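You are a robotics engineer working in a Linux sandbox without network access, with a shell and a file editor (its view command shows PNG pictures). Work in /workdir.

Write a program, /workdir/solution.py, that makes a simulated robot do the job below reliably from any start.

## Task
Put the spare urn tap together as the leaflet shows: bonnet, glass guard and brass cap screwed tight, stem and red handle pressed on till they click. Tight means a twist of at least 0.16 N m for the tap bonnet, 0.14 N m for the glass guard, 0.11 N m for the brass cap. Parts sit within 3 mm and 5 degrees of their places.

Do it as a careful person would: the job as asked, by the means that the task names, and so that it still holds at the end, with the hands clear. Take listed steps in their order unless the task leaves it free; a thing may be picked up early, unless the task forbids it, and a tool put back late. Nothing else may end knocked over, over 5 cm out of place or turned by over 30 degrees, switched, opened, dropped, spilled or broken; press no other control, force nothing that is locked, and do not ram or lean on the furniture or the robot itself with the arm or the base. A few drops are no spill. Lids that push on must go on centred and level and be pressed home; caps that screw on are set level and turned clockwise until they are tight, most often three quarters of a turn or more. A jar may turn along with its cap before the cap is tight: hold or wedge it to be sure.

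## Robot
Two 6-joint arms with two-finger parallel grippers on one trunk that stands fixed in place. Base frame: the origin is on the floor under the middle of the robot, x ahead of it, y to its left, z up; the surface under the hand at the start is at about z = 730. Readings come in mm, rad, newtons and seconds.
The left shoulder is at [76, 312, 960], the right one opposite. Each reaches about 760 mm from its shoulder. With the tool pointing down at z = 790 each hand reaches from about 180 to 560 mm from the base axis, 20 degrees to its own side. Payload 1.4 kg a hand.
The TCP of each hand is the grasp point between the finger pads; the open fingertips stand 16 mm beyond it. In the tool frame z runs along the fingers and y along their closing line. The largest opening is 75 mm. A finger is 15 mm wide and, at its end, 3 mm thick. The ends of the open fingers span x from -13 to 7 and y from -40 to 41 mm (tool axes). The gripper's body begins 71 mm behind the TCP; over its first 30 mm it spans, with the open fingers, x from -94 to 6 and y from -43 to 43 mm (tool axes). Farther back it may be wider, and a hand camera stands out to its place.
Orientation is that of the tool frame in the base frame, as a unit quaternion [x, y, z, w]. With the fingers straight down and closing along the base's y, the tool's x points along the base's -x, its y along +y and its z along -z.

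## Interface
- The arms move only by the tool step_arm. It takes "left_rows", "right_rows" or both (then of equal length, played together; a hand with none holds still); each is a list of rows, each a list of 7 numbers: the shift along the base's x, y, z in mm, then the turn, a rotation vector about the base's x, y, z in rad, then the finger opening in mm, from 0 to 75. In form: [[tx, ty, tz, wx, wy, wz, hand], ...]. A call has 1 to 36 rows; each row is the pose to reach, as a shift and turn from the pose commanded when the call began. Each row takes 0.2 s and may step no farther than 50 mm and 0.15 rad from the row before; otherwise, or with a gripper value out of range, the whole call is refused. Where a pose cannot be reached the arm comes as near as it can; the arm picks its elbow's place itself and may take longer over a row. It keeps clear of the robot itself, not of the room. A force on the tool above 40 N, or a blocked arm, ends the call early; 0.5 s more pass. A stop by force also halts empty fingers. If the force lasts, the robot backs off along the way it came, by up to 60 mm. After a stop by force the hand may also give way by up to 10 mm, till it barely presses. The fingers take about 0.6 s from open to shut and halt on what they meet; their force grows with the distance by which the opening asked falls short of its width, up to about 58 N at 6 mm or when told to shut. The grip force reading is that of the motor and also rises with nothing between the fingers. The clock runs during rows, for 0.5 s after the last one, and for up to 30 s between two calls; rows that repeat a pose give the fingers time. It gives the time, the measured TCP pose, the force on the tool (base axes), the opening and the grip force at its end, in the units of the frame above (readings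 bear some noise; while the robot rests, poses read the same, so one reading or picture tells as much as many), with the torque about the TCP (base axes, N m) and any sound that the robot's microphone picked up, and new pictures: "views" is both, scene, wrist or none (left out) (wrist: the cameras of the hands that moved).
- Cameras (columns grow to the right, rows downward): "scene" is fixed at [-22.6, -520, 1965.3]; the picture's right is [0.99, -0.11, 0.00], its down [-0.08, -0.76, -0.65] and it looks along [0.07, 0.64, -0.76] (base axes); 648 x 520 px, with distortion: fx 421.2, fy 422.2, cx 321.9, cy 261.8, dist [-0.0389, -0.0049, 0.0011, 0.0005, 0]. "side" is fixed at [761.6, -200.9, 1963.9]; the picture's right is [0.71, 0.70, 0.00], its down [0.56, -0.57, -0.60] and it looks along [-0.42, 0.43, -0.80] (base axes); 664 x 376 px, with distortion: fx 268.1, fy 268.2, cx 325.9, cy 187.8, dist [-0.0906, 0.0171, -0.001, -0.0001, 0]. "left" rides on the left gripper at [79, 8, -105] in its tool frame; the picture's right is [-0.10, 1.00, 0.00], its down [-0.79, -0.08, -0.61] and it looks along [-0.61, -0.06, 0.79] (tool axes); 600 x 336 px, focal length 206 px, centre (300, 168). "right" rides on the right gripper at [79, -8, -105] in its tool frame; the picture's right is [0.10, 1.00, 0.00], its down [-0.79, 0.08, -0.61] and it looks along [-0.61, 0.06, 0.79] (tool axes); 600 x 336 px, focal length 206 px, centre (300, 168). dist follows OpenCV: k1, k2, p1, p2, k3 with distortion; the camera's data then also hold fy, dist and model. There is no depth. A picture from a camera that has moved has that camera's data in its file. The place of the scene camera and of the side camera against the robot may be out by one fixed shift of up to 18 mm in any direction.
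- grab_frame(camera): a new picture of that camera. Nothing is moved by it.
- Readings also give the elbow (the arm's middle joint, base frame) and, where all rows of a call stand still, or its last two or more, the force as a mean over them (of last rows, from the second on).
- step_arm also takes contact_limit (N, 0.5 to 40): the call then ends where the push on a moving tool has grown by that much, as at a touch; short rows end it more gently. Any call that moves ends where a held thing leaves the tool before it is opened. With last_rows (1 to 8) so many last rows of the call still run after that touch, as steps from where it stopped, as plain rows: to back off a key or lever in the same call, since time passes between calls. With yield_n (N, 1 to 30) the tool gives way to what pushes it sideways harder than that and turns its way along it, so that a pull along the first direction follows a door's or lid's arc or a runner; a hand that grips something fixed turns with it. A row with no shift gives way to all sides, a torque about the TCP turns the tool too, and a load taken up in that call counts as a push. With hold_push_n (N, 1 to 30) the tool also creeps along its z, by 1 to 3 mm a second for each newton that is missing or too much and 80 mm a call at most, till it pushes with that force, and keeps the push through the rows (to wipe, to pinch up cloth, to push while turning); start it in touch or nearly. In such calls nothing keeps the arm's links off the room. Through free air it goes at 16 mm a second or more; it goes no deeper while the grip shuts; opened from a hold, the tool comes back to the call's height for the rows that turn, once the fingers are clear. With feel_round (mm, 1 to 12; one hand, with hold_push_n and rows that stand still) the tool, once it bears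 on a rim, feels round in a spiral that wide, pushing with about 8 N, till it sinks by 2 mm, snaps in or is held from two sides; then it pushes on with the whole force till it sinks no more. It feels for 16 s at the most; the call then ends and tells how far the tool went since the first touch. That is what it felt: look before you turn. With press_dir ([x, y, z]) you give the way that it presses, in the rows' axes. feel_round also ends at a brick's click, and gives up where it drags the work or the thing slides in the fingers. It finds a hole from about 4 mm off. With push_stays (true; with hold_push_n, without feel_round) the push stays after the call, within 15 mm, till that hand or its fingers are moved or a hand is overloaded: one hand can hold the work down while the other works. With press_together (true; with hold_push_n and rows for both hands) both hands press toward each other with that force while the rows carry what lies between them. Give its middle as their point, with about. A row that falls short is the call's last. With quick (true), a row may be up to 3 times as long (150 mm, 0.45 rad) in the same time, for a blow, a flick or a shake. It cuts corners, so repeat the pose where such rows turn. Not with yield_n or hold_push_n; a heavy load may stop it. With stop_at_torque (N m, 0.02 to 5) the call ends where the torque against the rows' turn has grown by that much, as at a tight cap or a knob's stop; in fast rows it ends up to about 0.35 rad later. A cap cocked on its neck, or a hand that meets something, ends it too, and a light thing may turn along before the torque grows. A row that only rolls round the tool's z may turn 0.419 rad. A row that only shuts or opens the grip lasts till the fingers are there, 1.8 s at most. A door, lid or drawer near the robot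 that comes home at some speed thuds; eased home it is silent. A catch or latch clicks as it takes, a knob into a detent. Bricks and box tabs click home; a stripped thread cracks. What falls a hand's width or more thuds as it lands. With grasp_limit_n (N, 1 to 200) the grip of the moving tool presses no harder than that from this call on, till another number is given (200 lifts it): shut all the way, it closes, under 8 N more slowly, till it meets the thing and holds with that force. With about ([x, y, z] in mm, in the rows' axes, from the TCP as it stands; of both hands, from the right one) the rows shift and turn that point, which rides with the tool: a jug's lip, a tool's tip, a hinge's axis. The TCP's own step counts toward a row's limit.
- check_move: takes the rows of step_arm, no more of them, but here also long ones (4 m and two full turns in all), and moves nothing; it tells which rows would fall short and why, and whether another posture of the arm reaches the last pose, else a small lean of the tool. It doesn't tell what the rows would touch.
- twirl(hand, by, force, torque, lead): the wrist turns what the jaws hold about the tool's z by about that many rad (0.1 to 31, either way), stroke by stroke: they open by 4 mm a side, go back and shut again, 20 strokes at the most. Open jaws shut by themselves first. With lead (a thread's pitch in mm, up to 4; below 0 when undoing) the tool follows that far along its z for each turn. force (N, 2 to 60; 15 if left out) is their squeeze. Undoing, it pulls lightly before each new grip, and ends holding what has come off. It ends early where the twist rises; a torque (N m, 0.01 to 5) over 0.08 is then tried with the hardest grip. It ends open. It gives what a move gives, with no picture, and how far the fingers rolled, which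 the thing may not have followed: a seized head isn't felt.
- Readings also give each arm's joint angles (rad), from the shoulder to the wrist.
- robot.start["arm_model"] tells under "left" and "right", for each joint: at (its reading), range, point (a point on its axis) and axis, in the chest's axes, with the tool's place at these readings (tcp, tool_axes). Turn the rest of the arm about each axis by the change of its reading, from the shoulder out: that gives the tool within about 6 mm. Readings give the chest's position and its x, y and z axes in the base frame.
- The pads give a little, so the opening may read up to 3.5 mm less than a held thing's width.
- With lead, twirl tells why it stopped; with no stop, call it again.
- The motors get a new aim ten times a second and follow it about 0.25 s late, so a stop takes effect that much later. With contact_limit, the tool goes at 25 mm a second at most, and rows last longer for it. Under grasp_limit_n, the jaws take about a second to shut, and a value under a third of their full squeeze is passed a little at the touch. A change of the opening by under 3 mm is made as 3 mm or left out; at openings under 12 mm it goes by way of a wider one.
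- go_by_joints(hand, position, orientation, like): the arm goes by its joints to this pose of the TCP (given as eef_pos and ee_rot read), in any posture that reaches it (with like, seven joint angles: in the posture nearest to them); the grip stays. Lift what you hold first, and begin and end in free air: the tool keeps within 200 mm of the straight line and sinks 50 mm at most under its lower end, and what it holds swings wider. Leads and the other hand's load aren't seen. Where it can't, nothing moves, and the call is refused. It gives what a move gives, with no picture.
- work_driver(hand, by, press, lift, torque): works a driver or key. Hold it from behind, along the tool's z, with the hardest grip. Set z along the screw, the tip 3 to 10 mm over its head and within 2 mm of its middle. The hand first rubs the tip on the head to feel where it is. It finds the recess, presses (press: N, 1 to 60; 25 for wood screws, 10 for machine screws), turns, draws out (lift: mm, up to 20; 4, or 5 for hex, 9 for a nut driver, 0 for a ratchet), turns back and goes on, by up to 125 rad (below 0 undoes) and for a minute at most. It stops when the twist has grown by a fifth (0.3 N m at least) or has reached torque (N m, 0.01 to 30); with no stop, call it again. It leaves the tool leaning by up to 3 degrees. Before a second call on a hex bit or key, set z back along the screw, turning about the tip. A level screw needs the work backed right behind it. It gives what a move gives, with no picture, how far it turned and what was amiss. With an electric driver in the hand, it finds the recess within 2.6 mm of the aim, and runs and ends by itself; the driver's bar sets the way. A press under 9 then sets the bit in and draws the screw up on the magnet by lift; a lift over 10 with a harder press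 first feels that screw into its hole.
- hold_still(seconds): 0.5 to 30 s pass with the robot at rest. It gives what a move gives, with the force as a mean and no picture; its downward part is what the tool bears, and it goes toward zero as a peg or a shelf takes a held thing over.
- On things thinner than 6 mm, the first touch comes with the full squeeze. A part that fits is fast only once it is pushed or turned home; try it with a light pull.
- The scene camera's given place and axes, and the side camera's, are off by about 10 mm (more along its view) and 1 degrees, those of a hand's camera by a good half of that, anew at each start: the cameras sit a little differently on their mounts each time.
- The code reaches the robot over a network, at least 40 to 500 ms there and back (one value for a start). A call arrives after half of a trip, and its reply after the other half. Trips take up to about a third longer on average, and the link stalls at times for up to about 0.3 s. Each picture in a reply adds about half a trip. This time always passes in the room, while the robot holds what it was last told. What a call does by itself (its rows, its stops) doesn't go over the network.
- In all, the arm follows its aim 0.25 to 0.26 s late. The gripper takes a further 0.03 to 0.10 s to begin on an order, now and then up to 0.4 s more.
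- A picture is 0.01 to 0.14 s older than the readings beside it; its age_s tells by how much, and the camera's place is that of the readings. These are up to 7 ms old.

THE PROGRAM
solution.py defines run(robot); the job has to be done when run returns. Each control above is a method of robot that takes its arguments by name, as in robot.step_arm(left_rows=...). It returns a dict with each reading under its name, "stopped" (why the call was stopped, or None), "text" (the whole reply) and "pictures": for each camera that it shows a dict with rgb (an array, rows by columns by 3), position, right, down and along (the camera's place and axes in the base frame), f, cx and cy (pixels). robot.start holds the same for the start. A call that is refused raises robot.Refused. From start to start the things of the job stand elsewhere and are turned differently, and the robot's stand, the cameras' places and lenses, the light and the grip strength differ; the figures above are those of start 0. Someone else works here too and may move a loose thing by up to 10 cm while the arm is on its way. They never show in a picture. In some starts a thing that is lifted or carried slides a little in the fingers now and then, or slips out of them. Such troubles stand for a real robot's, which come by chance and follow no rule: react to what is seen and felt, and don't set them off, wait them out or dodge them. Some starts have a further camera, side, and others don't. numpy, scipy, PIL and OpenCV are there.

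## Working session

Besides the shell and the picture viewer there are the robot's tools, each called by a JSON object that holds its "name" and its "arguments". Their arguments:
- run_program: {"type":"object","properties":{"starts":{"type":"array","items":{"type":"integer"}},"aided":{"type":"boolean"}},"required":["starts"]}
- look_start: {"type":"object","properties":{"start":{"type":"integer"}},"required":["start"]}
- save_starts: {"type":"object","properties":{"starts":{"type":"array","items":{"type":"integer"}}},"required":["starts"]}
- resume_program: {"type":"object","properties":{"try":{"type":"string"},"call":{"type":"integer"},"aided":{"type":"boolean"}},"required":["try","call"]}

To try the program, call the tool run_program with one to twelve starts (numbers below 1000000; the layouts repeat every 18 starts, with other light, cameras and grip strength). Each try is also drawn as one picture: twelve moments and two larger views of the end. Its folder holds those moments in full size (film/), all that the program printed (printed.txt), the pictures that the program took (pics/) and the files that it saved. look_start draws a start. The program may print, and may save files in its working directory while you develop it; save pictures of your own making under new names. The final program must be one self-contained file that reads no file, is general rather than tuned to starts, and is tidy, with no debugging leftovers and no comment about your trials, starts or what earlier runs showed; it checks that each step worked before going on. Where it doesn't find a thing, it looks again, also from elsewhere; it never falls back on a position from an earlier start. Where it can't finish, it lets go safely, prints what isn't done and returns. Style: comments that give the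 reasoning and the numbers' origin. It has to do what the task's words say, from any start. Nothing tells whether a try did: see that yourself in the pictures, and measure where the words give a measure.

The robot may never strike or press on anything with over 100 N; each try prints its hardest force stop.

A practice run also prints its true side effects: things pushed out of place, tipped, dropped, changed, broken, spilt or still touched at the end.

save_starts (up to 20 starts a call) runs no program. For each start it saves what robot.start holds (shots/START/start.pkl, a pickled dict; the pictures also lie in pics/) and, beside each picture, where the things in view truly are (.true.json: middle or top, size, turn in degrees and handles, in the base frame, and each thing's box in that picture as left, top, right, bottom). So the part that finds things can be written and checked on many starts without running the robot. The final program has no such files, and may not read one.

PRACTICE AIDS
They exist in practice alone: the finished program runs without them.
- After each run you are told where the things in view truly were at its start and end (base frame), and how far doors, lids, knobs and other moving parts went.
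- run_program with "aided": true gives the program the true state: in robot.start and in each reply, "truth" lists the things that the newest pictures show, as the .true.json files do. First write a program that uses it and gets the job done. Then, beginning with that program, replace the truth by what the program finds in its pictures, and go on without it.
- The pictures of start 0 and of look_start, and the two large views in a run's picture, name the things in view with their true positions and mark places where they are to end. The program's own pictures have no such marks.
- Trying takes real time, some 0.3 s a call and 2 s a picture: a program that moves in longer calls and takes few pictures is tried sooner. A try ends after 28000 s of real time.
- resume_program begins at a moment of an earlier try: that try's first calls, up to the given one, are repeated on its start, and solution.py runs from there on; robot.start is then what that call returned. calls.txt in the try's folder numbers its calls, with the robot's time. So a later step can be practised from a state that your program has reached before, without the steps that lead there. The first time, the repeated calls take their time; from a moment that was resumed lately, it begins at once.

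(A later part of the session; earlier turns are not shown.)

```bash
cd /workdir; cat src/g_bench.py src/h_plan.py
```

```text
# ----------------------------------------------------------------------------------------------
# The bench: looking, and finding things
# ----------------------------------------------------------------------------------------------
def on_table(shift, rotation):
    """The doubt of a thing that can only slide and turn on the table."""
    return spread([shift, shift, 0.2], np.array([0.02, 0.02, rotation]))


def spots(views, material, size, level, count, middle, extent):
    """The poses at which a patch of this colour and size, at this height, suits the views."""
    cell = np.clip(min(size) / 6, 2, 4)
    xs, ys = (np.arange(-e, e, cell) + m for m, e in zip(middle, extent))
    grid = np.stack([*np.meshgrid(xs, ys), np.full((len(ys), len(xs)), level)], -1)
    votes, weights = 0, 0.4 if len(views) > 1 else 1e-3
    for view in views:
        coarse = view.open_to(grid[::2, ::2].reshape(-1, 3)).reshape(len(ys[::2]), -1)
        coarse = cv2.erode(coarse.astype(np.uint8), None)
        weight = np.kron(coarse, np.ones((2, 2)))[:len(ys), :len(xs)] * (
            200 / norm(grid - view.T[:3, 3], axis=2)) ** 2
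        votes = votes + weight * (sample(view.likeness(material), view.project(grid)) - 0.2)
        weights = weights + weight
    half = int(np.hypot(*size) / 2 / cell) + 5
    u, v = np.meshgrid(*[np.arange(-half, half + 1) * cell] * 2)
    yaws = np.arange(0, 180, 180 if size[0] == size[1] else 7.5) * DEG
    scores = []
    for yaw in yaws:
        beyond = np.maximum(abs(u * np.cos(yaw) + v * np.sin(yaw)) - size[0] / 2,
                            abs(v * np.cos(yaw) - u * np.sin(yaw)) - size[1] / 2)
        inside, rim = beyond <= 0, (beyond > 2) & (beyond < 10)
        scores.append(cv2.filter2D(votes / weights, -1, inside / inside.sum() - rim / rim.sum() / 2,
                                   borderType=cv2.BORDER_CONSTANT))
    scores, found = np.array(scores), []
    while len(found) < count and scores.max() > 0.1:
        k, row, column = np.unravel_index(scores.argmax(), scores.shape)
        found.append(pose(grid[row, column], turn(yaws[k] * Z)))
        scores[:, norm(grid - grid[row, column], axis=2) < max(0.6 * size[0], 15)] = 0
    return found


class Bench:
    AREA = (460, 0), (235, 520)  # middle and half size of the table, up to the leaflet at its back

    def __init__(self, robot):
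        self.robot, self.world = robot, World()
        self.stand = Thing(self.world, "stand", STAND)
        self.boards = [Thing(self.world, "board", shape) for shape in BOARDS]
        self.parts = {name: Thing(self.world, name, shape) for name, shape in PARTS.items()}
        self.arms = [Arm(self, side) for side in ("left", "right")]
        self.probe = Thing(self.world, "probe", None)
        self.cameras = [Thing(self.world, "view", None) for _ in range(16)]
        self.last_view, self.snaps = None, 0

    def call(self, control, **arguments):
        reply = getattr(self.robot, control)(**arguments)
        for arm in self.arms:
            arm.note(reply)
        self.snaps += reply["text"].partition("heard:")[2].partition("\n")[0].count("snap")
        return reply

    def other(self, arm):
        return self.arms[arm is self.arms[0]]

    def thing(self, name):
        return self.stand if name == "stand" else self.parts[name]

    def obstacles(self, *but):
        return [thing for thing in [self.stand, *self.boards, *self.parts.values()]
                if thing.known and not isinstance(thing.holder, Arm) and thing not in but]

    def snap(self, arm):
        """A new picture. The filter goes on improving the poses of the last sixteen."""
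        view = View(self.robot.grab_frame(camera=arm.side)["pictures"][arm.side], arm.camera.T)
        view.camera = self.cameras.pop(0)
        self.cameras.append(view.camera)
        view.camera.mark(arm.camera)
        view.arm = arm
        other = self.other(arm)
        view.hands = [(arm.shape, inv(arm.camera.local)),
                      (bulk(round(other.opening)), inv(view.T) @ other.T)]
        self.last_view = view
        return self.stage(view)

    def stage(self, view):
        """Brings a view's pose and screens up to date with the estimates."""
        view.T = view.camera.T
        view.screens = [(shape, view.T @ T) for shape, T in view.hands] + [
            (thing.shape, thing.T) for thing in [self.stand, *self.boards, *self.parts.values()]
            if thing.known]
        return view

    def sight(self, view, thing, least=0.4, starts=(None,)):
        """Learns from a thing's edges in a view, if they are where they can be."""
        depth = carry(inv(self.stage(view).T), thing.place)[2]
        if not thing.known or depth < 40 or not view.within(
                view.project(thing.place), -view.f * thing.shape.radius / depth / 2):
            return Fit(thing.shape, [], thing.T, np.eye(6), reaches=())
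        fit = max((self.world.fit(thing, view, start) for start in starts),
                  key=lambda fit: fit.support)
        fit.good = fit.support >= least and fit.seen >= 0.15
        if fit.good:
            self.world.learn(thing, view.camera, fit, thing.holder is view.arm)
        return fit

    def look(self, arm):
        """A picture, with its pose set right by the stand and the boards in it."""
        view = self.snap(arm)
        for thing in sorted([self.stand, *self.boards], key=lambda t: norm(t.place - arm.place)):
            fit = self.sight(view, thing)
            if fit.seen > 0.6 and fit.support < 0.3:  # it may have been moved
                self.find_fixture(view, thing, thing.place[:2], (130, 130))
        return self.stage(view)

    def calibrate(self, arm):
        """Finds the camera's seat on the hand from the outline of the fingers."""
        view = self.snap(arm)
        fingers = Thing(self.world, "fingers", Shape(finger_solids(arm.opening)))
        fingers.put(arm.T, spread(0.1, 0.02), arm)
        doubt = self.world.doubt(fingers, arm.camera)
        fits = []
        for depth in (-10, 0, 10):  # the seat is least sure along the line of sight
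            start = shifted(arm.T, view.T[:3, 2] * depth)
            view.screens = [(Shape([PALM]), start)]
            fits.append(Fit(fingers.shape, [view], arm.T, doubt, start,
                            (20, 14, 10, 7, 5, 3.1, 3.1, 3.1)))
        fit = max(fits, key=lambda f: f.support)
        if fit.support > 0.4:
            self.world.learn(fingers, arm.camera, fit)
        return fit

    def viewpoint(self, arm, point, distance, azimuth, tilt, roll=0.0, off=18 * DEG, aside=0.0):
        """The tool's pose for seeing a point just beyond the fingertips, which are 33 degrees
        off the tool's z as seen from the camera."""
        R = facing(azimuth, tilt, roll)
        sight = turn(-off * Y) @ [0, np.sin(aside), np.cos(aside)]
        return pose(point - R @ (distance * sight + arm.camera.local[:3, 3]), R)

    def vantages(self, arm, points, merit, ignored):
        """The tool's poses from which its camera sees these points, best first; merit rates the
        lines of sight."""
        middle, other, things = points.mean(0), self.other(arm), self.obstacles()
        bodies = other.body(other.T)
        tools = np.array([
            self.viewpoint(arm, middle, distance, arm.azimuth(middle) + azimuth * DEG, tilt * DEG,
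                           aside=aside * DEG) for distance, azimuth, tilt, aside in
            product((150, 180, 220, 280), range(-75, 76, 15), range(-15, 70, 12), (-35, 0, 35))])
        sights = middle - (tools @ arm.camera.local)[:, :3, 3]
        scores = merit(sights / norm(sights, axis=1)[:, None]) / norm(sights, axis=1)
        scores *= ramp(arm.chain.room(arm.chain.solve(tools)), 0.1, 0.3)
        probe, checked = copy(self.last_view), set()
        while scores.max() > 0:
            k = scores.argmax()
            T = tools[k]
            if k in checked:
                scores[k] = 0
                yield T
            elif arm.apart(T, bodies) < 30 or arm.clearance(T, arm.opening, things) < 20:
                scores[k] = 0
            else:
                probe.T = T @ arm.camera.local
                probe.screens = [(arm.shape, T), (bulk(round(other.opening)), other.T)] + [
                    (thing.shape, thing.T) for thing in things if thing not in ignored]
                scores[k] *= probe.open_to(points).mean() ** 2
                checked.add(k)

    def find_fixture(self, view, thing, middle, extent):
        """Seeks the stand or a board by its plate's colour, and learns from the best fit."""
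        material, corners = thing.shape.solids[0]
        size, top = np.ptp(corners, axis=0)[:2], corners[:, 2].max()
        best, least = None, 0.45
        for spot in spots([view], material, size, TABLE + top, 1, middle, extent):
            # The stand may face any way; the boards lie with their pegs as seen from the robot.
            yaw = wrap(heading(spot[:3, 0]), np.pi)
            for more in np.arange(4 if thing is self.stand else 1) * np.pi / 2:
                self.probe.put(pose([*spot[:2, 3], TABLE], turn((yaw + more) * Z)), on_table(0, 0))
                lean = self.world.doubt(self.probe, view.camera) * np.c_[[0, 0, 1, 1, 1, 0]]
                fit = Fit(thing.shape, [view], self.probe.T, np.c_[on_table(8, 4), lean],
                          reaches=(12, 9, 7, 5, 4, 3, 2, 1.5, 1.5))
                if fit.support > least and fit.seen > 0.35:
                    best, least = fit, fit.support
        if best is not None:
            thing.put(pose([*best.T[:2, 3], TABLE], turn(heading(best.T[:3, 0]) * Z)),
                      on_table(40, 10))
            self.world.learn(thing, view.camera, best)
            self.stage(view)

    def ground(self, point):
        """The height of what a part at this point would rest on."""
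        for fixture in [self.stand, *self.boards]:
            corners = fixture.shape.solids[0][1]
            if fixture.known and (abs(carry(inv(fixture.T), point)) < corners.max(0))[:2].all():
                return TABLE + corners[:, 2].max() + 0.2
        return TABLE

    def guesses(self, part, views, middle, extent, count):
        """Poses in which a part may stand or lie, going by the colours in some views."""
        shape, material = part.shape, part.shape.materials[0]
        length, width = np.ptp(shape.corners[:, 2]), np.ptp(shape.corners[:, 0])
        slim = 2 * np.median(norm(shape.skin[:, :2], axis=1))
        squat = bool(length < 2.2 * width)
        ways = []
        for T in spots(views, material, (slim, slim) if squat else (length, slim),
                       TABLE + 6 + width / 2, count, middle, extent):
            lying = [turn(a * Z) for a in np.arange(0, 360, 30) * DEG] if squat else [
                T[:3, :3], T[:3, :3] @ turn(np.pi * Z)]
            # The handle lies on its wide face, across which its x runs.
            ways += [(T, R @ turn(np.pi / 2 * Y) @ turn(np.pi / 2 * Z), width) for R in lying]
        for T in spots(views, material, (slim, slim), TABLE + 6 + length / 2,
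                       count if squat else 2, middle, extent):
            leans = [turn(20 * DEG * turn(a * Z) @ X) for a in np.arange(0, 360, 90) * DEG]
            ways += [(T, R, length) for R in [np.eye(3), turn(np.pi * X)] + leans * squat]
        poses = [pose([*T[:2, 3], self.ground(T[:3, 3]) + tall / 2], R) for T, R, tall in ways]
        return [T for T in poses if T[0, 3] < self.AREA[0][0] + self.AREA[1][0] and all(
            thing.shape.distance(carry(inv(thing.T), T[None, :3, 3]))[0] > 0
            for thing in self.obstacles(part))]

    def search(self, part, views, middle=AREA[0], extent=AREA[1], count=3):
        """Fits of a loose part in some views, best first."""
        part.known, was_known = False, part.known
        for view in views:
            self.stage(view)

        def fit(guess, start, reaches, most, number):
            near = sorted((view for view in views if view.open_to(guess[None, :3, 3])[0]),
                          key=lambda view: norm(view.T[:3, 3] - guess[:3, 3]))[:number]
            # A thing's turn about its own axis hardly shows, so that is left as guessed.
            found = Fit(part.shape, near, guess, spread(4, np.array([12, 12, 1]), guess[:3, :3]),
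                        start, reaches, most)
            found.guess = guess
            return found

        def rests(T):
            low = carry(T, part.shape.hull)[:, 2].min()
            return TABLE - 4 < low < self.ground(T[:3, 3]) + 12

        def best(fits, count):
            kept = []
            for found in sorted(fits, key=lambda found: -found.support):
                if found.seen > 0.4 and rests(found.T) and not any(
                        norm(found.T[:3, 3] - other.T[:3, 3]) < 2
                        and angle(found.T[:3, 2], other.T[:3, 2]) < 10 * DEG for other in kept):
                    kept.append(found)
            return kept[:count]

        guesses = self.guesses(part, views, middle, extent, count) + [part.T] * was_known
        fits = best([fit(guess, guess, (7, 5, 3), 70, 2) for guess in guesses], 5)
        # The ends may have been mixed up, or the fit may hang on an edge beside the true one.
        starts = [(f.guess, f.T) for f in fits] + [(f.T @ FLIP, f.T @ FLIP) for f in fits[:2]] + [
            (f.guess, shifted(f.T, 5 * way)) for f in fits[:2] for way in (Z, -Z)]
        fits = [fit(*start, (6, 4, 3, 2, 2, 1.5, 1.5), 150, 3) for start in starts]
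        part.known = was_known
        return best(fits, 8)
# ----------------------------------------------------------------------------------------------
# The steps of the leaflet, and the choice of how to hold each part
# ----------------------------------------------------------------------------------------------
class Step:
    """How one part is fitted. Heights are in mm above the table.

    neck is the axis that it goes on, and home the height of its middle once it is fitted. gates
    are the tight places on its way down, as (what it meets, that thing's point, the height on
    the part's own axis that meets it). grips are the heights on its axis where it can be held,
    each with a cost. finish is "drop", "click" or "screw"."""

    def __init__(self, name, neck, home, gates, grips, squeeze, finish, tight=0.0):
        self.name, self.neck, self.home, self.gates = name, neck, home, gates
        self.grips, self.squeeze, self.finish, self.tight = grips, squeeze, finish, tight


STEPS = [
    Step("seat", TAP_NECK, 80, [("stand", TAP_NECK, -10)], {9: 0, 6: 0.5}, 12, "drop"),
    Step("stem", TAP_NECK, 105, [("seat", 14.1 * Z, -28.1)],
         {1: 0, 10: 0, 20: 0.3, -9: 0.3}, 40, "click"),
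    Step("spring", TAP_NECK, 105, [("stem", 28.1 * Z, -7.9)], {4: 0, 6: 0.3}, 10, "drop"),
    Step("bonnet", TAP_NECK, 98, [("stem", 28.1 * Z, 15), ("stand", TAP_NECK, -19.9)],
         {-7: 0, 17: 1}, 25, "screw", 0.16),
    Step("handle", TAP_NECK, 147, [("stem", 28.1 * Z, -27.9)], {5: 0, 16: 0.3, -5: 0.3}, 40,
         "click"),
    Step("bush", GLASS_NECK, 91, [("stand", GLASS_NECK, -6.8)], {6: 0}, 10, "drop"),
    Step("tube", GLASS_NECK, 132, [("bush", 6.8 * Z, -45)], {15: 0, 30: 0.2, 0: 0.3}, 15, "drop"),
    Step("guard", GLASS_NECK, 130, [("tube", 45 * Z, -48.3), ("stand", GLASS_NECK, -48.3)],
         {5: 0, 20: 0.3, 33: 0.8}, 35, "screw", 0.14),
    Step("cap", GLASS_NECK, 176, [("guard", 48.3 * Z, -8)], {3: 0}, 25, "screw", 0.11)]
HOMES = {"stand": 0, **{step.name: step.home for step in STEPS}}
SPINS = np.array([pose(axes=turn(a * Z)) for a in np.arange(0, 360, 10) * DEG])
FREE_PLACES = np.array([(300, y, TABLE) for y in (0, 170, -170, 300, -300)])  # before the boards
REGRASP = 3.0  # the cost of setting a part down and taking it anew


def backed(T, share=1.0):
    """A pose on the way by which the fingers come to a part and leave it: back and up."""
    T = T.copy()
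    T[..., :3, 3] += share * (30 * Z - 20 * T[..., :3, 2])
    return T


class Grasp:
    """A way to hold a part. held is the part's pose in the tool's frame, but for its spin."""

    def __init__(self, arm, held, width, cost=0.0):
        self.arm, self.held, self.width, self.cost = arm, held, width, cost
        self.opening = width + 8

    @classmethod
    def all(cls, arms, step):
        """The pads close across the part's axis, whose lower end leans from the fingers' way
        toward the camera. The deeper the part lies between the pads, the safer it is."""
        skin, grasps = PARTS[step.name].skin, []
        for height, cost in step.grips.items():
            for spin in SPINS[:10:9] if step.name == "handle" else SPINS[:1]:
                width = np.ptp(skin[abs(skin[:, 2] - height) < 5] @ spin[1, :3])
                hand = bulk(round(width))
                for lean, depth in product(np.arange(-172.5, 180, 7.5), (8, 11, 13.5)):
                    held = pose((-1.5, 0, depth), turn((lean + 180) * DEG * Y)) @ pose(
                        -height * Z) @ spin
                    # A wider section must stay clear, even if the grip is 2 mm off.
                    if min(hand.distance(carry(held, skin + off * Z)).min() for off in (-2, 2)) > -1:
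                        grasps += [cls(arm, held, width, cost + (depth - 8) / 8) for arm in arms]
        return grasps

    def tools(self, P, spins=SPINS):
        """The tool's poses with the part at P (one pose or a stack), for each spin."""
        return P[..., None, :, :] @ spins @ inv(self.held)

    def strain(self, tools):
        """The cost of tool poses by the joints, the table and the robot's own body alone."""
        chain = self.arm.chain
        q = chain.solve(tools)
        room = chain.room(q)
        corners = bulk(round(self.opening)).hull @ tools[..., :3, :3].swapaxes(-1, -2)
        corners += tools[..., None, :3, 3]
        low = np.minimum(corners[..., 2].min(-1) - TABLE, off_beam(corners) - 10)
        cost = 0.2 / np.maximum(room, 0.01) + 0.5 * q[..., 4] ** 2 + 0.1 * q[..., 5] ** 2
        return np.where((room > 0.08) & (low > 0.5), cost, np.inf)

    def crowding(self, T, things):
        """The cost of the hand's nearness to things, at T and on its way there."""
        cost = 0.0
        for at in (T, backed(T, 0.3), backed(T)):
            for thing in things:
                gap = self.arm.clearance(at, self.opening, [thing], floor=0)
                if thing.shape in BOARDS:  # the fingertips may come close to what a part lies on
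                    gap = min(gap + 3.5, 2 + self.arm.clearance(
                        at, self.opening, [thing], floor=0, above=TABLE + BOARD_TOP + 2))
                if gap < (-4 if thing.name in PARTS and thing.holder is None else 2):
                    return np.inf
                cost = max(cost, max(0, 6 - gap) ** 2 / 8)
        return cost

    def best(self, poses, things, spins=SPINS, limit=np.inf):
        """The cheapest spin for holding the part at all these poses: its cost, and the tool's
        pose at the last of them."""
        tools = self.tools(np.array(poses), spins)
        strain = self.strain(np.concatenate([tools, backed(tools[-1:])])).max(0)
        best = np.inf, None
        for k in np.argsort(strain):
            if strain[k] >= min(limit, best[0]):
                break
            cost = strain[k] + self.crowding(tools[-1, k], things)
            if cost < best[0]:
                best = cost, tools[-1, k]
        return best


class Plan:
    """How a part gets from where it lies to its place: in one grasp, or by way of the table.

    The necks are far out, so the hand must lean forward there by 30 degrees or more. A part that
    can't be taken in such a grasp is first laid on the free table, turned to suit."""

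    def __init__(self, bench, step):
        self.bench, self.step, self.part = bench, step, bench.parts[step.name]
        self.things = bench.obstacles(self.part)
        self.grasps = Grasp.all(bench.arms, step)
        self.spins = SPINS[::18] if step.name == "handle" else SPINS
        self.places = [place for place in FREE_PLACES if all(
            thing.shape.distance(carry(inv(thing.T), [place]))[0] > 60 for thing in self.things)]
        self.rests = self.free_rests()
        own = np.array([grasp.cost for grasp in self.grasps])[:, None]
        self.rest_costs = np.array([grasp.strain(grasp.tools(self.rests, self.spins)).min(1)
                                    for grasp in self.grasps]) + own
        self.final = np.array([self.fitting(grasp)[0] for grasp in self.grasps])
        self.to_go = self.final
        for _ in range(3):
            self.worth = REGRASP + (self.rest_costs + self.to_go[:, None]).min(0)
            self.to_go = np.minimum(self.final, (self.rest_costs + self.worth).min(1))

    def free_rests(self):
        """Poses in which the part can be left on the free table in front of the boards."""
        corners = self.part.shape.corners
        ways = [turn(a * Z) @ turn(np.pi / 2 * Y) @ turn(np.pi / 2 * Z)
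                for a in np.arange(0, 360, 30) * DEG]
        if np.ptp(corners[:, 2]) < 1.5 * np.ptp(corners[:, 0]):
            ways.append(np.eye(3))
        return np.array([pose(place - (corners @ R[2]).min() * Z, R) for R in ways
                         for place in self.places])

    def at_height(self, height):
        return self.bench.stand.T @ pose([*self.step.neck[:2], height])

    def lowest(self, grasp):
        """The height of the part's middle when it is home or the fingers are on the neck."""
        if self.step.finish == "screw":  # it goes over its neck
            return self.step.home
        tips = carry(inv(grasp.held), gripper(round(grasp.width)).corners)
        tips = tips[norm(tips[:, :2], axis=1) < 30]
        return max(self.step.home, self.step.neck[2] + 2 - tips[:, 2].min())

    def fitting(self, grasp):
        """The cost of fitting the part in this grasp, and the tool's pose at the end of it."""
        lean = angle(-grasp.held[:3, 2], Z)
        if lean > 100 * DEG:
            return np.inf, None
        thing, point, meets = self.step.gates[-1]
        depth = HOMES[thing] + point[2] - meets - self.lowest(grasp)
        if depth < 2:  # it would be let go before it is in
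            return np.inf, None
        thing, point, _ = self.step.gates[0]
        top = HOMES[thing] + point[2] - self.part.shape.corners[:, 2].min()
        cost, T = grasp.best([self.at_height(top + 20), self.at_height(self.lowest(grasp))],
                             self.things, self.spins)
        return cost + lean ** 2 + 2 / depth, T

    def take(self, to_lay=False):
        """The grasp to take the part in, and the tool's pose for it."""
        poses = np.array([shifted(self.part.T, 35 * Z), self.part.T])
        to_go = (self.rest_costs + self.worth).min(1) if to_lay else self.to_go
        bounds = to_go + [grasp.cost + grasp.strain(grasp.tools(poses, self.spins)).max(0).min()
                          for grasp in self.grasps]
        best = np.inf, None, None
        for k in np.argsort(bounds):
            if bounds[k] >= best[0]:
                break
            grasp, rest = self.grasps[k], to_go[k] + self.grasps[k].cost
            cost, T = grasp.best(poses, self.things, self.spins, best[0] - rest)
            if cost + rest < best[0]:
                best = cost + rest, grasp, T
        if best[1] is None:
            raise Trouble(f"no hand can take the {self.part.name} where it lies")
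        self.cost = best[0]
        return best[1:]

    def leave(self, grasp):
        """The cost of going on by way of the table, and the tool's pose for setting down."""
        best = np.inf, None
        for k in np.argsort(self.worth):
            cost, T = grasp.best([self.rests[k]], self.things, self.spins, best[0] - self.worth[k])
            if cost + self.worth[k] < best[0]:
                best = cost + self.worth[k], T
        return best if best[1] is not None else (30.0, self.tip_out(grasp))

    def tip_out(self, grasp):
        """The tool's pose that brings the part lowest, if it can't be laid flat in this grasp."""
        arm, choices = grasp.arm, []
        corners = np.vstack([bulk(round(grasp.opening)).hull, carry(grasp.held, self.part.shape.hull)])
        for place, tilt in product(self.places, np.arange(-30, 50, 7.5) * DEG):
            R = facing(arm.azimuth(place), tilt)
            T = pose(place + (1 - (corners @ R[2]).min()) * Z, R)
            choices.append(((T @ grasp.held)[2, 3] + grasp.strain(T), T))
        return min(choices, key=lambda choice: choice[0])[1]

    def upright(self):
        """The grasps from above or from the side of the part where it stands, and the tool's
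        poses and their strain for each spin."""
        for grasp in self.grasps:
            if grasp.held[2, 2] < -0.2:
                tools = grasp.tools(self.part.T, self.spins)
                yield grasp, tools, grasp.strain(np.array([tools, backed(tools)])).max(0)

    def pushing(self):
        """The grasp, and the tool's pose, in which a push strains the soft wrist least."""
        # The pads square the handle up best by its flat faces, hence the cost of the width.
        choices = [(grasp.cost + cost + grasp.width / 5
                    + grasp.arm.chain.leverage(T, self.part.place) / 20, grasp, T)
                   for grasp, tools, strain in self.upright()
                   for T, cost in zip(tools, strain) if cost < np.inf]
        best = np.inf, None, None
        for cost, grasp, T in sorted(choices, key=lambda choice: choice[0]):
            if cost < best[0]:
                best = min(best, (cost + grasp.crowding(T, self.things), grasp, T),
                           key=lambda choice: choice[0])
        if best[1] is None:
            raise Trouble(f"no hand can press on the {self.part.name}")
        return best[1:]

    def turning(self):
        """The grasp that allows the longest stroke, and the tool's poses along it, clockwise."""
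        def longest(costs):
            runs = [list(takewhile(lambda k: costs[k] < 4, range(first, first - 12, -1)))
                    for first in range(len(costs))]
            run = min(runs, key=lambda run: sum(costs[k] / 6 - 1 for k in run))
            return sum(costs[k] / 6 - 1 for k in run), run

        choices = [(longest(strain)[0] + 2 * grasp.cost, grasp, tools, strain)
                   for grasp, tools, strain in self.upright()]
        best = 0, None, []
        for bound, grasp, tools, strain in sorted(choices, key=lambda choice: choice[0])[:40]:
            if bound < best[0] - 0.5:
                cost, run = longest([cost + grasp.crowding(T, self.things) if cost < 4 else cost
                                     for T, cost in zip(tools, strain)])
                best = min(best, (cost + 2 * grasp.cost, grasp, tools[run]),
                           key=lambda choice: choice[0])
        if len(best[2]) < 3:
            raise Trouble(f"no hand can turn the {self.part.name}")
        return best[1:]
```

```bash
cd /workdir; cat src/i_find.py src/j_handle.py
```

```text
# ----------------------------------------------------------------------------------------------
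# Finding the stand and the parts
# ----------------------------------------------------------------------------------------------
def home(arm):
    return pose([270, arm.sign * 380, 930], facing(0))


def park(arm):
    if norm(twist_to(arm.T, home(arm))[:3]) > 40:
        arm.travel(home(arm))


def make_room(arm):
    """Sends the other arm home, unless it holds a part."""
    other = arm.bench.other(arm)
    if not other.load:
        try:
            park(other)
        except Blocked:
            park(arm)
            park(other)


def go(arm, T, opening=None):
    make_room(arm)
    arm.travel(T, opening)


def go_to_see(arm, points, merit, ignored):
    """Takes the hand's camera to where it sees these points well; False if it can't."""
    make_room(arm)
    for T in islice(arm.bench.vantages(arm, points, merit, ignored), 0, 20, 4):
        with suppress(Blocked):
            arm.travel(T)
            return True
    return False


def peek(arm, point, distance, azimuth, tilt):
    """A look at a point, from farther off or leaning more than asked where that is needed."""
    bench = arm.bench
    tools = (bench.viewpoint(arm, np.array(point), distance + back, azimuth * DEG,
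                             (tilt + more) * DEG)
             for back in range(0, 100, 15) for more in range(0, 45, 5))
    for T in tools:
        if arm.room(T) > 0.1 and arm.clearance(T, arm.opening, bench.obstacles()) > 25:
            go(arm, T)
            break
    return bench.look(arm)


def survey(bench):
    """Finds the fixtures, and then the parts, in a round of pictures by each hand."""
    for arm in bench.arms:
        arm.play(arm.sweep(arm.aim, home(arm)))
        for opening in (75, 20):
            arm.grip(opening)
            bench.calibrate(arm)
        arm.grip(0)
    for arm, board in zip(bench.arms, bench.boards):
        for x, y in ((540, 110), (540, 240), (480, 20), (600, 180)):
            if not (board.known and bench.stand.known):
                view = peek(arm, (x, arm.sign * y, TABLE), 400, -arm.sign * 15, 15)
                if not board.known:
                    bench.find_fixture(view, board, (480, arm.sign * 220), (230, 280))
                if not bench.stand.known:
                    bench.find_fixture(view, bench.stand, *bench.AREA)
        if not (board.known and bench.stand.known):
            raise Trouble("the stand or a board is not in sight")
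        arm.travel(home(arm))
    # The tube stands tall in its cup, and is hard to see from afar.
    bench.parts["tube"].put(bench.boards[1].T @ pose(TUBE_CUP + 45 * Z), spread(1, 2))
    views = sum((tour(arm, board) for arm, board in zip(bench.arms, bench.boards)), [])
    # What is easy to tell goes first, so that it isn't taken for something else.
    for name in ("handle", "bush", "cap", "bonnet", "seat", "stem", "guard", "tube", "spring"):
        part = bench.parts[name]
        fits = scan(bench, part, views)
        part.leads = [fit.T[:3, 3] for fit in fits]
        if fits and fits[0].support > 0.3 and not part.known:
            part.put(fits[0].T, spread(2, 5))


def scan(bench, part, views):
    """Fits of a part anywhere on the table. Much looks like chrome, so more spots are tried."""
    return bench.search(part, views, count=7 if part.shape.materials == ["chrome"] else 3)


def tour(arm, board):
    """Pictures of a board, of the table around it and of the stand's near side."""
    side, stand = arm.sign, arm.bench.stand
    views = [peek(arm, board.place + [x, side * y, 0], 230, side * azimuth, 5 + x / 5)
             for x, y, azimuth in ((60, 50, 20), (-60, 50, 15), (-60, -50, -15), (60, -50, -15),
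                                   (0, 0, 0))]
    views.append(peek(arm, stand.place + 20 * Z, 300, -side * 35, 15))
    views.append(peek(arm, stand.place + 40 * Z, 240, -side * 50, 40))
    arm.travel(home(arm))
    return views


def close_look(bench, part, middle, earlier, axis=None):
    """A picture of a place from near by: on a line of sight well apart from earlier ones, or
    else along an axis. A list of it, which is empty if no hand can get there."""
    reach = min(part.shape.radius, 25)
    points = middle + box((-reach, reach), (-reach, reach), (5,))

    def merit(sights):
        steep = np.exp(-((sights[:, 2] + 0.75) / 0.3) ** 2)  # some 50 degrees down
        apart = np.prod([ramp(1 - sights @ unit(middle - view.T[:3, 3]), -0.02, 0.35)
                         for view in earlier], axis=0)
        return steep * apart if axis is None else (sights @ axis) ** 4 * apart ** 0.3

    for arm in sorted(bench.arms, key=lambda arm: norm(arm.chain.base - middle)):
        if go_to_see(arm, points, merit, [part]):
            return [bench.look(arm)]
    return []


def plainness(part):
    """The share of a part's outline that shows as edges in near views, at the least. Glass and
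    mirroring metal show little of theirs, but a spring's is all small streaks."""
    return {"tube": 0.12, "guard": 0.28, "seat": 0.33, "stem": 0.38}.get(part.name, 0.44)


def identify(bench, part, views, middle):
    """Puts the part where near views show it. Returns by how much that pose beats the best one
    with the ends the other way round, or None if the views don't show the part."""
    fits = bench.search(part, views, middle[:2], (40, 40))
    if not fits or fits[0].support < plainness(part):
        return None
    fits = [fit for fit in fits[:6] if fit.support > 0.6 * fits[0].support]
    poses = np.array([fit.T for fit in fits])
    costs = sum(misfits(part.shape, poses, view) for view in views) - [2 * f.support for f in fits]
    if part.name == "seat":
        costs += [sum(hole_misfit(part.shape, T, view) for view in views) for T in poses]
    T = poses[np.argmin(costs)]
    lead = costs[poses[:, :3, 2] @ T[:3, 2] < 0].min(initial=np.inf) - costs.min()
    if part.name in ("spring", "tube"):  # their two ends are alike
        T, lead = T @ FLIP if T[2, 2] < 0 else T, np.inf
    part.put(T, spread(2, 5))
    for view in views:
        bench.sight(view, part, 0.6 * plainness(part))
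    return lead


def follow(bench, part, leads):
    """Looks closely at one place after another, and around each, till the part is found."""
    tried = []
    while leads and len(tried) < 5:
        middle, views = leads.pop(0), []
        if any(norm(middle - place) < 20 for place in tried):
            continue
        tried.append(middle)
        for _ in range(2):
            views += close_look(bench, part, middle, views)
        lead = identify(bench, part, views, middle)
        for _ in range(2):
            if lead is not None and lead < 1:  # too close to call: look at one of its ends
                views += close_look(bench, part, part.place, views, part.T[:3, 2])
                lead = identify(bench, part, views, middle)
        if lead is not None:
            return True
        part.known = False
        leads = [fit.T[:3, 3] for fit in bench.search(part, views, middle[:2], (150, 150), 5)[:1]
                 if fit.support > 0.7 * plainness(part)] + leads
    return False


def locate(bench, part):
    """Makes sure of where a loose part is and which way round; if need be, by a new search of
    each half of the table."""
    leads, part.leads = [part.place] * part.known + part.leads, []
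    last = leads[0][1] if leads else 0
    if follow(bench, part, leads):
        return
    for arm, board in sorted(zip(bench.arms, bench.boards), key=lambda pair: -pair[0].sign * last):
        views = tour(arm, board) + [
            peek(arm, (x, arm.sign * y, TABLE), 250, arm.sign * azimuth, tilt)
            for x, y, azimuth, tilt in ((560, 420, 10, 10), (330, 380, 0, 0), (320, 200, -25, 0),
                                        (340, 20, -50, 0), (630, 60, -25, 25))]
        if follow(bench, part, [fit.T[:3, 3] for fit in scan(bench, part, views)]):
            return
    raise Trouble(f"the {part.name} is not in sight")
# ----------------------------------------------------------------------------------------------
# Taking and laying down parts
# ----------------------------------------------------------------------------------------------
def slack(arm, shift, rotation):
    """The doubt of a part between the pads, which leave it free only in their own plane."""
    return spread([shift, 0.1, shift], rotation * np.array([0.15, 1, 0.15]), arm.T[:3, :3])


def see_held(bench, view, part):
    """Fits a held part, also as it would be if it had swung between the pads."""
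    tool = part.holder.T
    starts = [turned_about(part.T, tool[:3, 3] + 10 * tool[:3, 2], turn(a * DEG * tool[:3, 1]))
              for a in (0, -9, 9)]
    return bench.sight(view, part, 0.6 * plainness(part), starts)


def clasp(part, grasp, squeeze):
    """Shuts the fingers on a part."""
    arm = grasp.arm
    arm.grip(0, squeeze)
    if not 0.7 * grasp.width - 1 < arm.opening < grasp.width + 2.5:  # pads and rubber give
        let_go(arm)
        raise Trouble(f"the fingers missed the {part.name}")


def let_go(arm):
    """Opens the hand and draws it back."""
    for part in arm.load:
        part.put(part.T, spread(1, 2))
    arm.grip(arm.opening + 9)
    arm.slide(backed(arm.T), step=10)


def reach_for(bench, part, grasp, T):
    """Brings the open fingers round a part, looking again and again, as it may be moved."""
    arm, planned, loose = grasp.arm, part.T, part.holder is None

    def goal(share):
        R = swing(planned[:3, 2], part.T[:3, 2]) @ T[:3, :3]
        return backed(pose(part.place - R @ grasp.held[:3, 3], R), share)

    def seen():
        part.loosen(spread(0.5, 1) if loose else spread(0.1, 0.3))
        return bench.sight(bench.look(arm), part, 0.55 * plainness(part)).good or not loose

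    go(arm, goal(1), grasp.opening)
    there = seen()
    if there:
        arm.slide(goal(0.45), step=10)
        there = seen()
    if not there:
        arm.slide(goal(1), step=10)
        raise Trouble(f"the {part.name} is not where it was")
    arm.glide(goal(0.12), step=5)
    seen()
    # A thin part that lies is held best with the fingertips right down on what it lies on.
    deeper = 2 * (abs(part.T[2, 2]) < 0.7 and grasp.width < 18)
    if not arm.glide(shifted(goal(0), -deeper * Z), step=2.5):
        arm.relax()  # pressing would drag the board along


def take(bench, part, grasp, T, squeeze):
    arm = grasp.arm
    reach_for(bench, part, grasp, T)
    clasp(part, grasp, squeeze)
    held = inv(arm.T) @ part.T  # the pads square it up and centre it
    held[:3, :3] = swing(held[:3, 2], held[:3, 2] * [1, 0, 1]) @ held[:3, :3]
    held[1, 3] = 0
    part.put(arm.T @ held, slack(arm, 1, 3), arm)
    arm.slide(shifted(arm.T, 35 * Z), step=8)
    inspect(bench, part)


def inspect(bench, part):
    """Looks at how the part sits in the hand."""
    part.loosen(slack(part.holder, 1, 3))
    see_held(bench, bench.look(part.holder), part)


def lay(bench, part, T):
    """Sets the part down on the table."""
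    arm = part.holder
    go(arm, shifted(T, 20 * Z))
    inspect(bench, part)
    above = carry(part.T, part.shape.corners)[:, 2].min() - TABLE
    if not arm.glide(shifted(arm.T, -(above + 1.5) * Z), step=4):
        arm.relax()
    let_go(arm)
```

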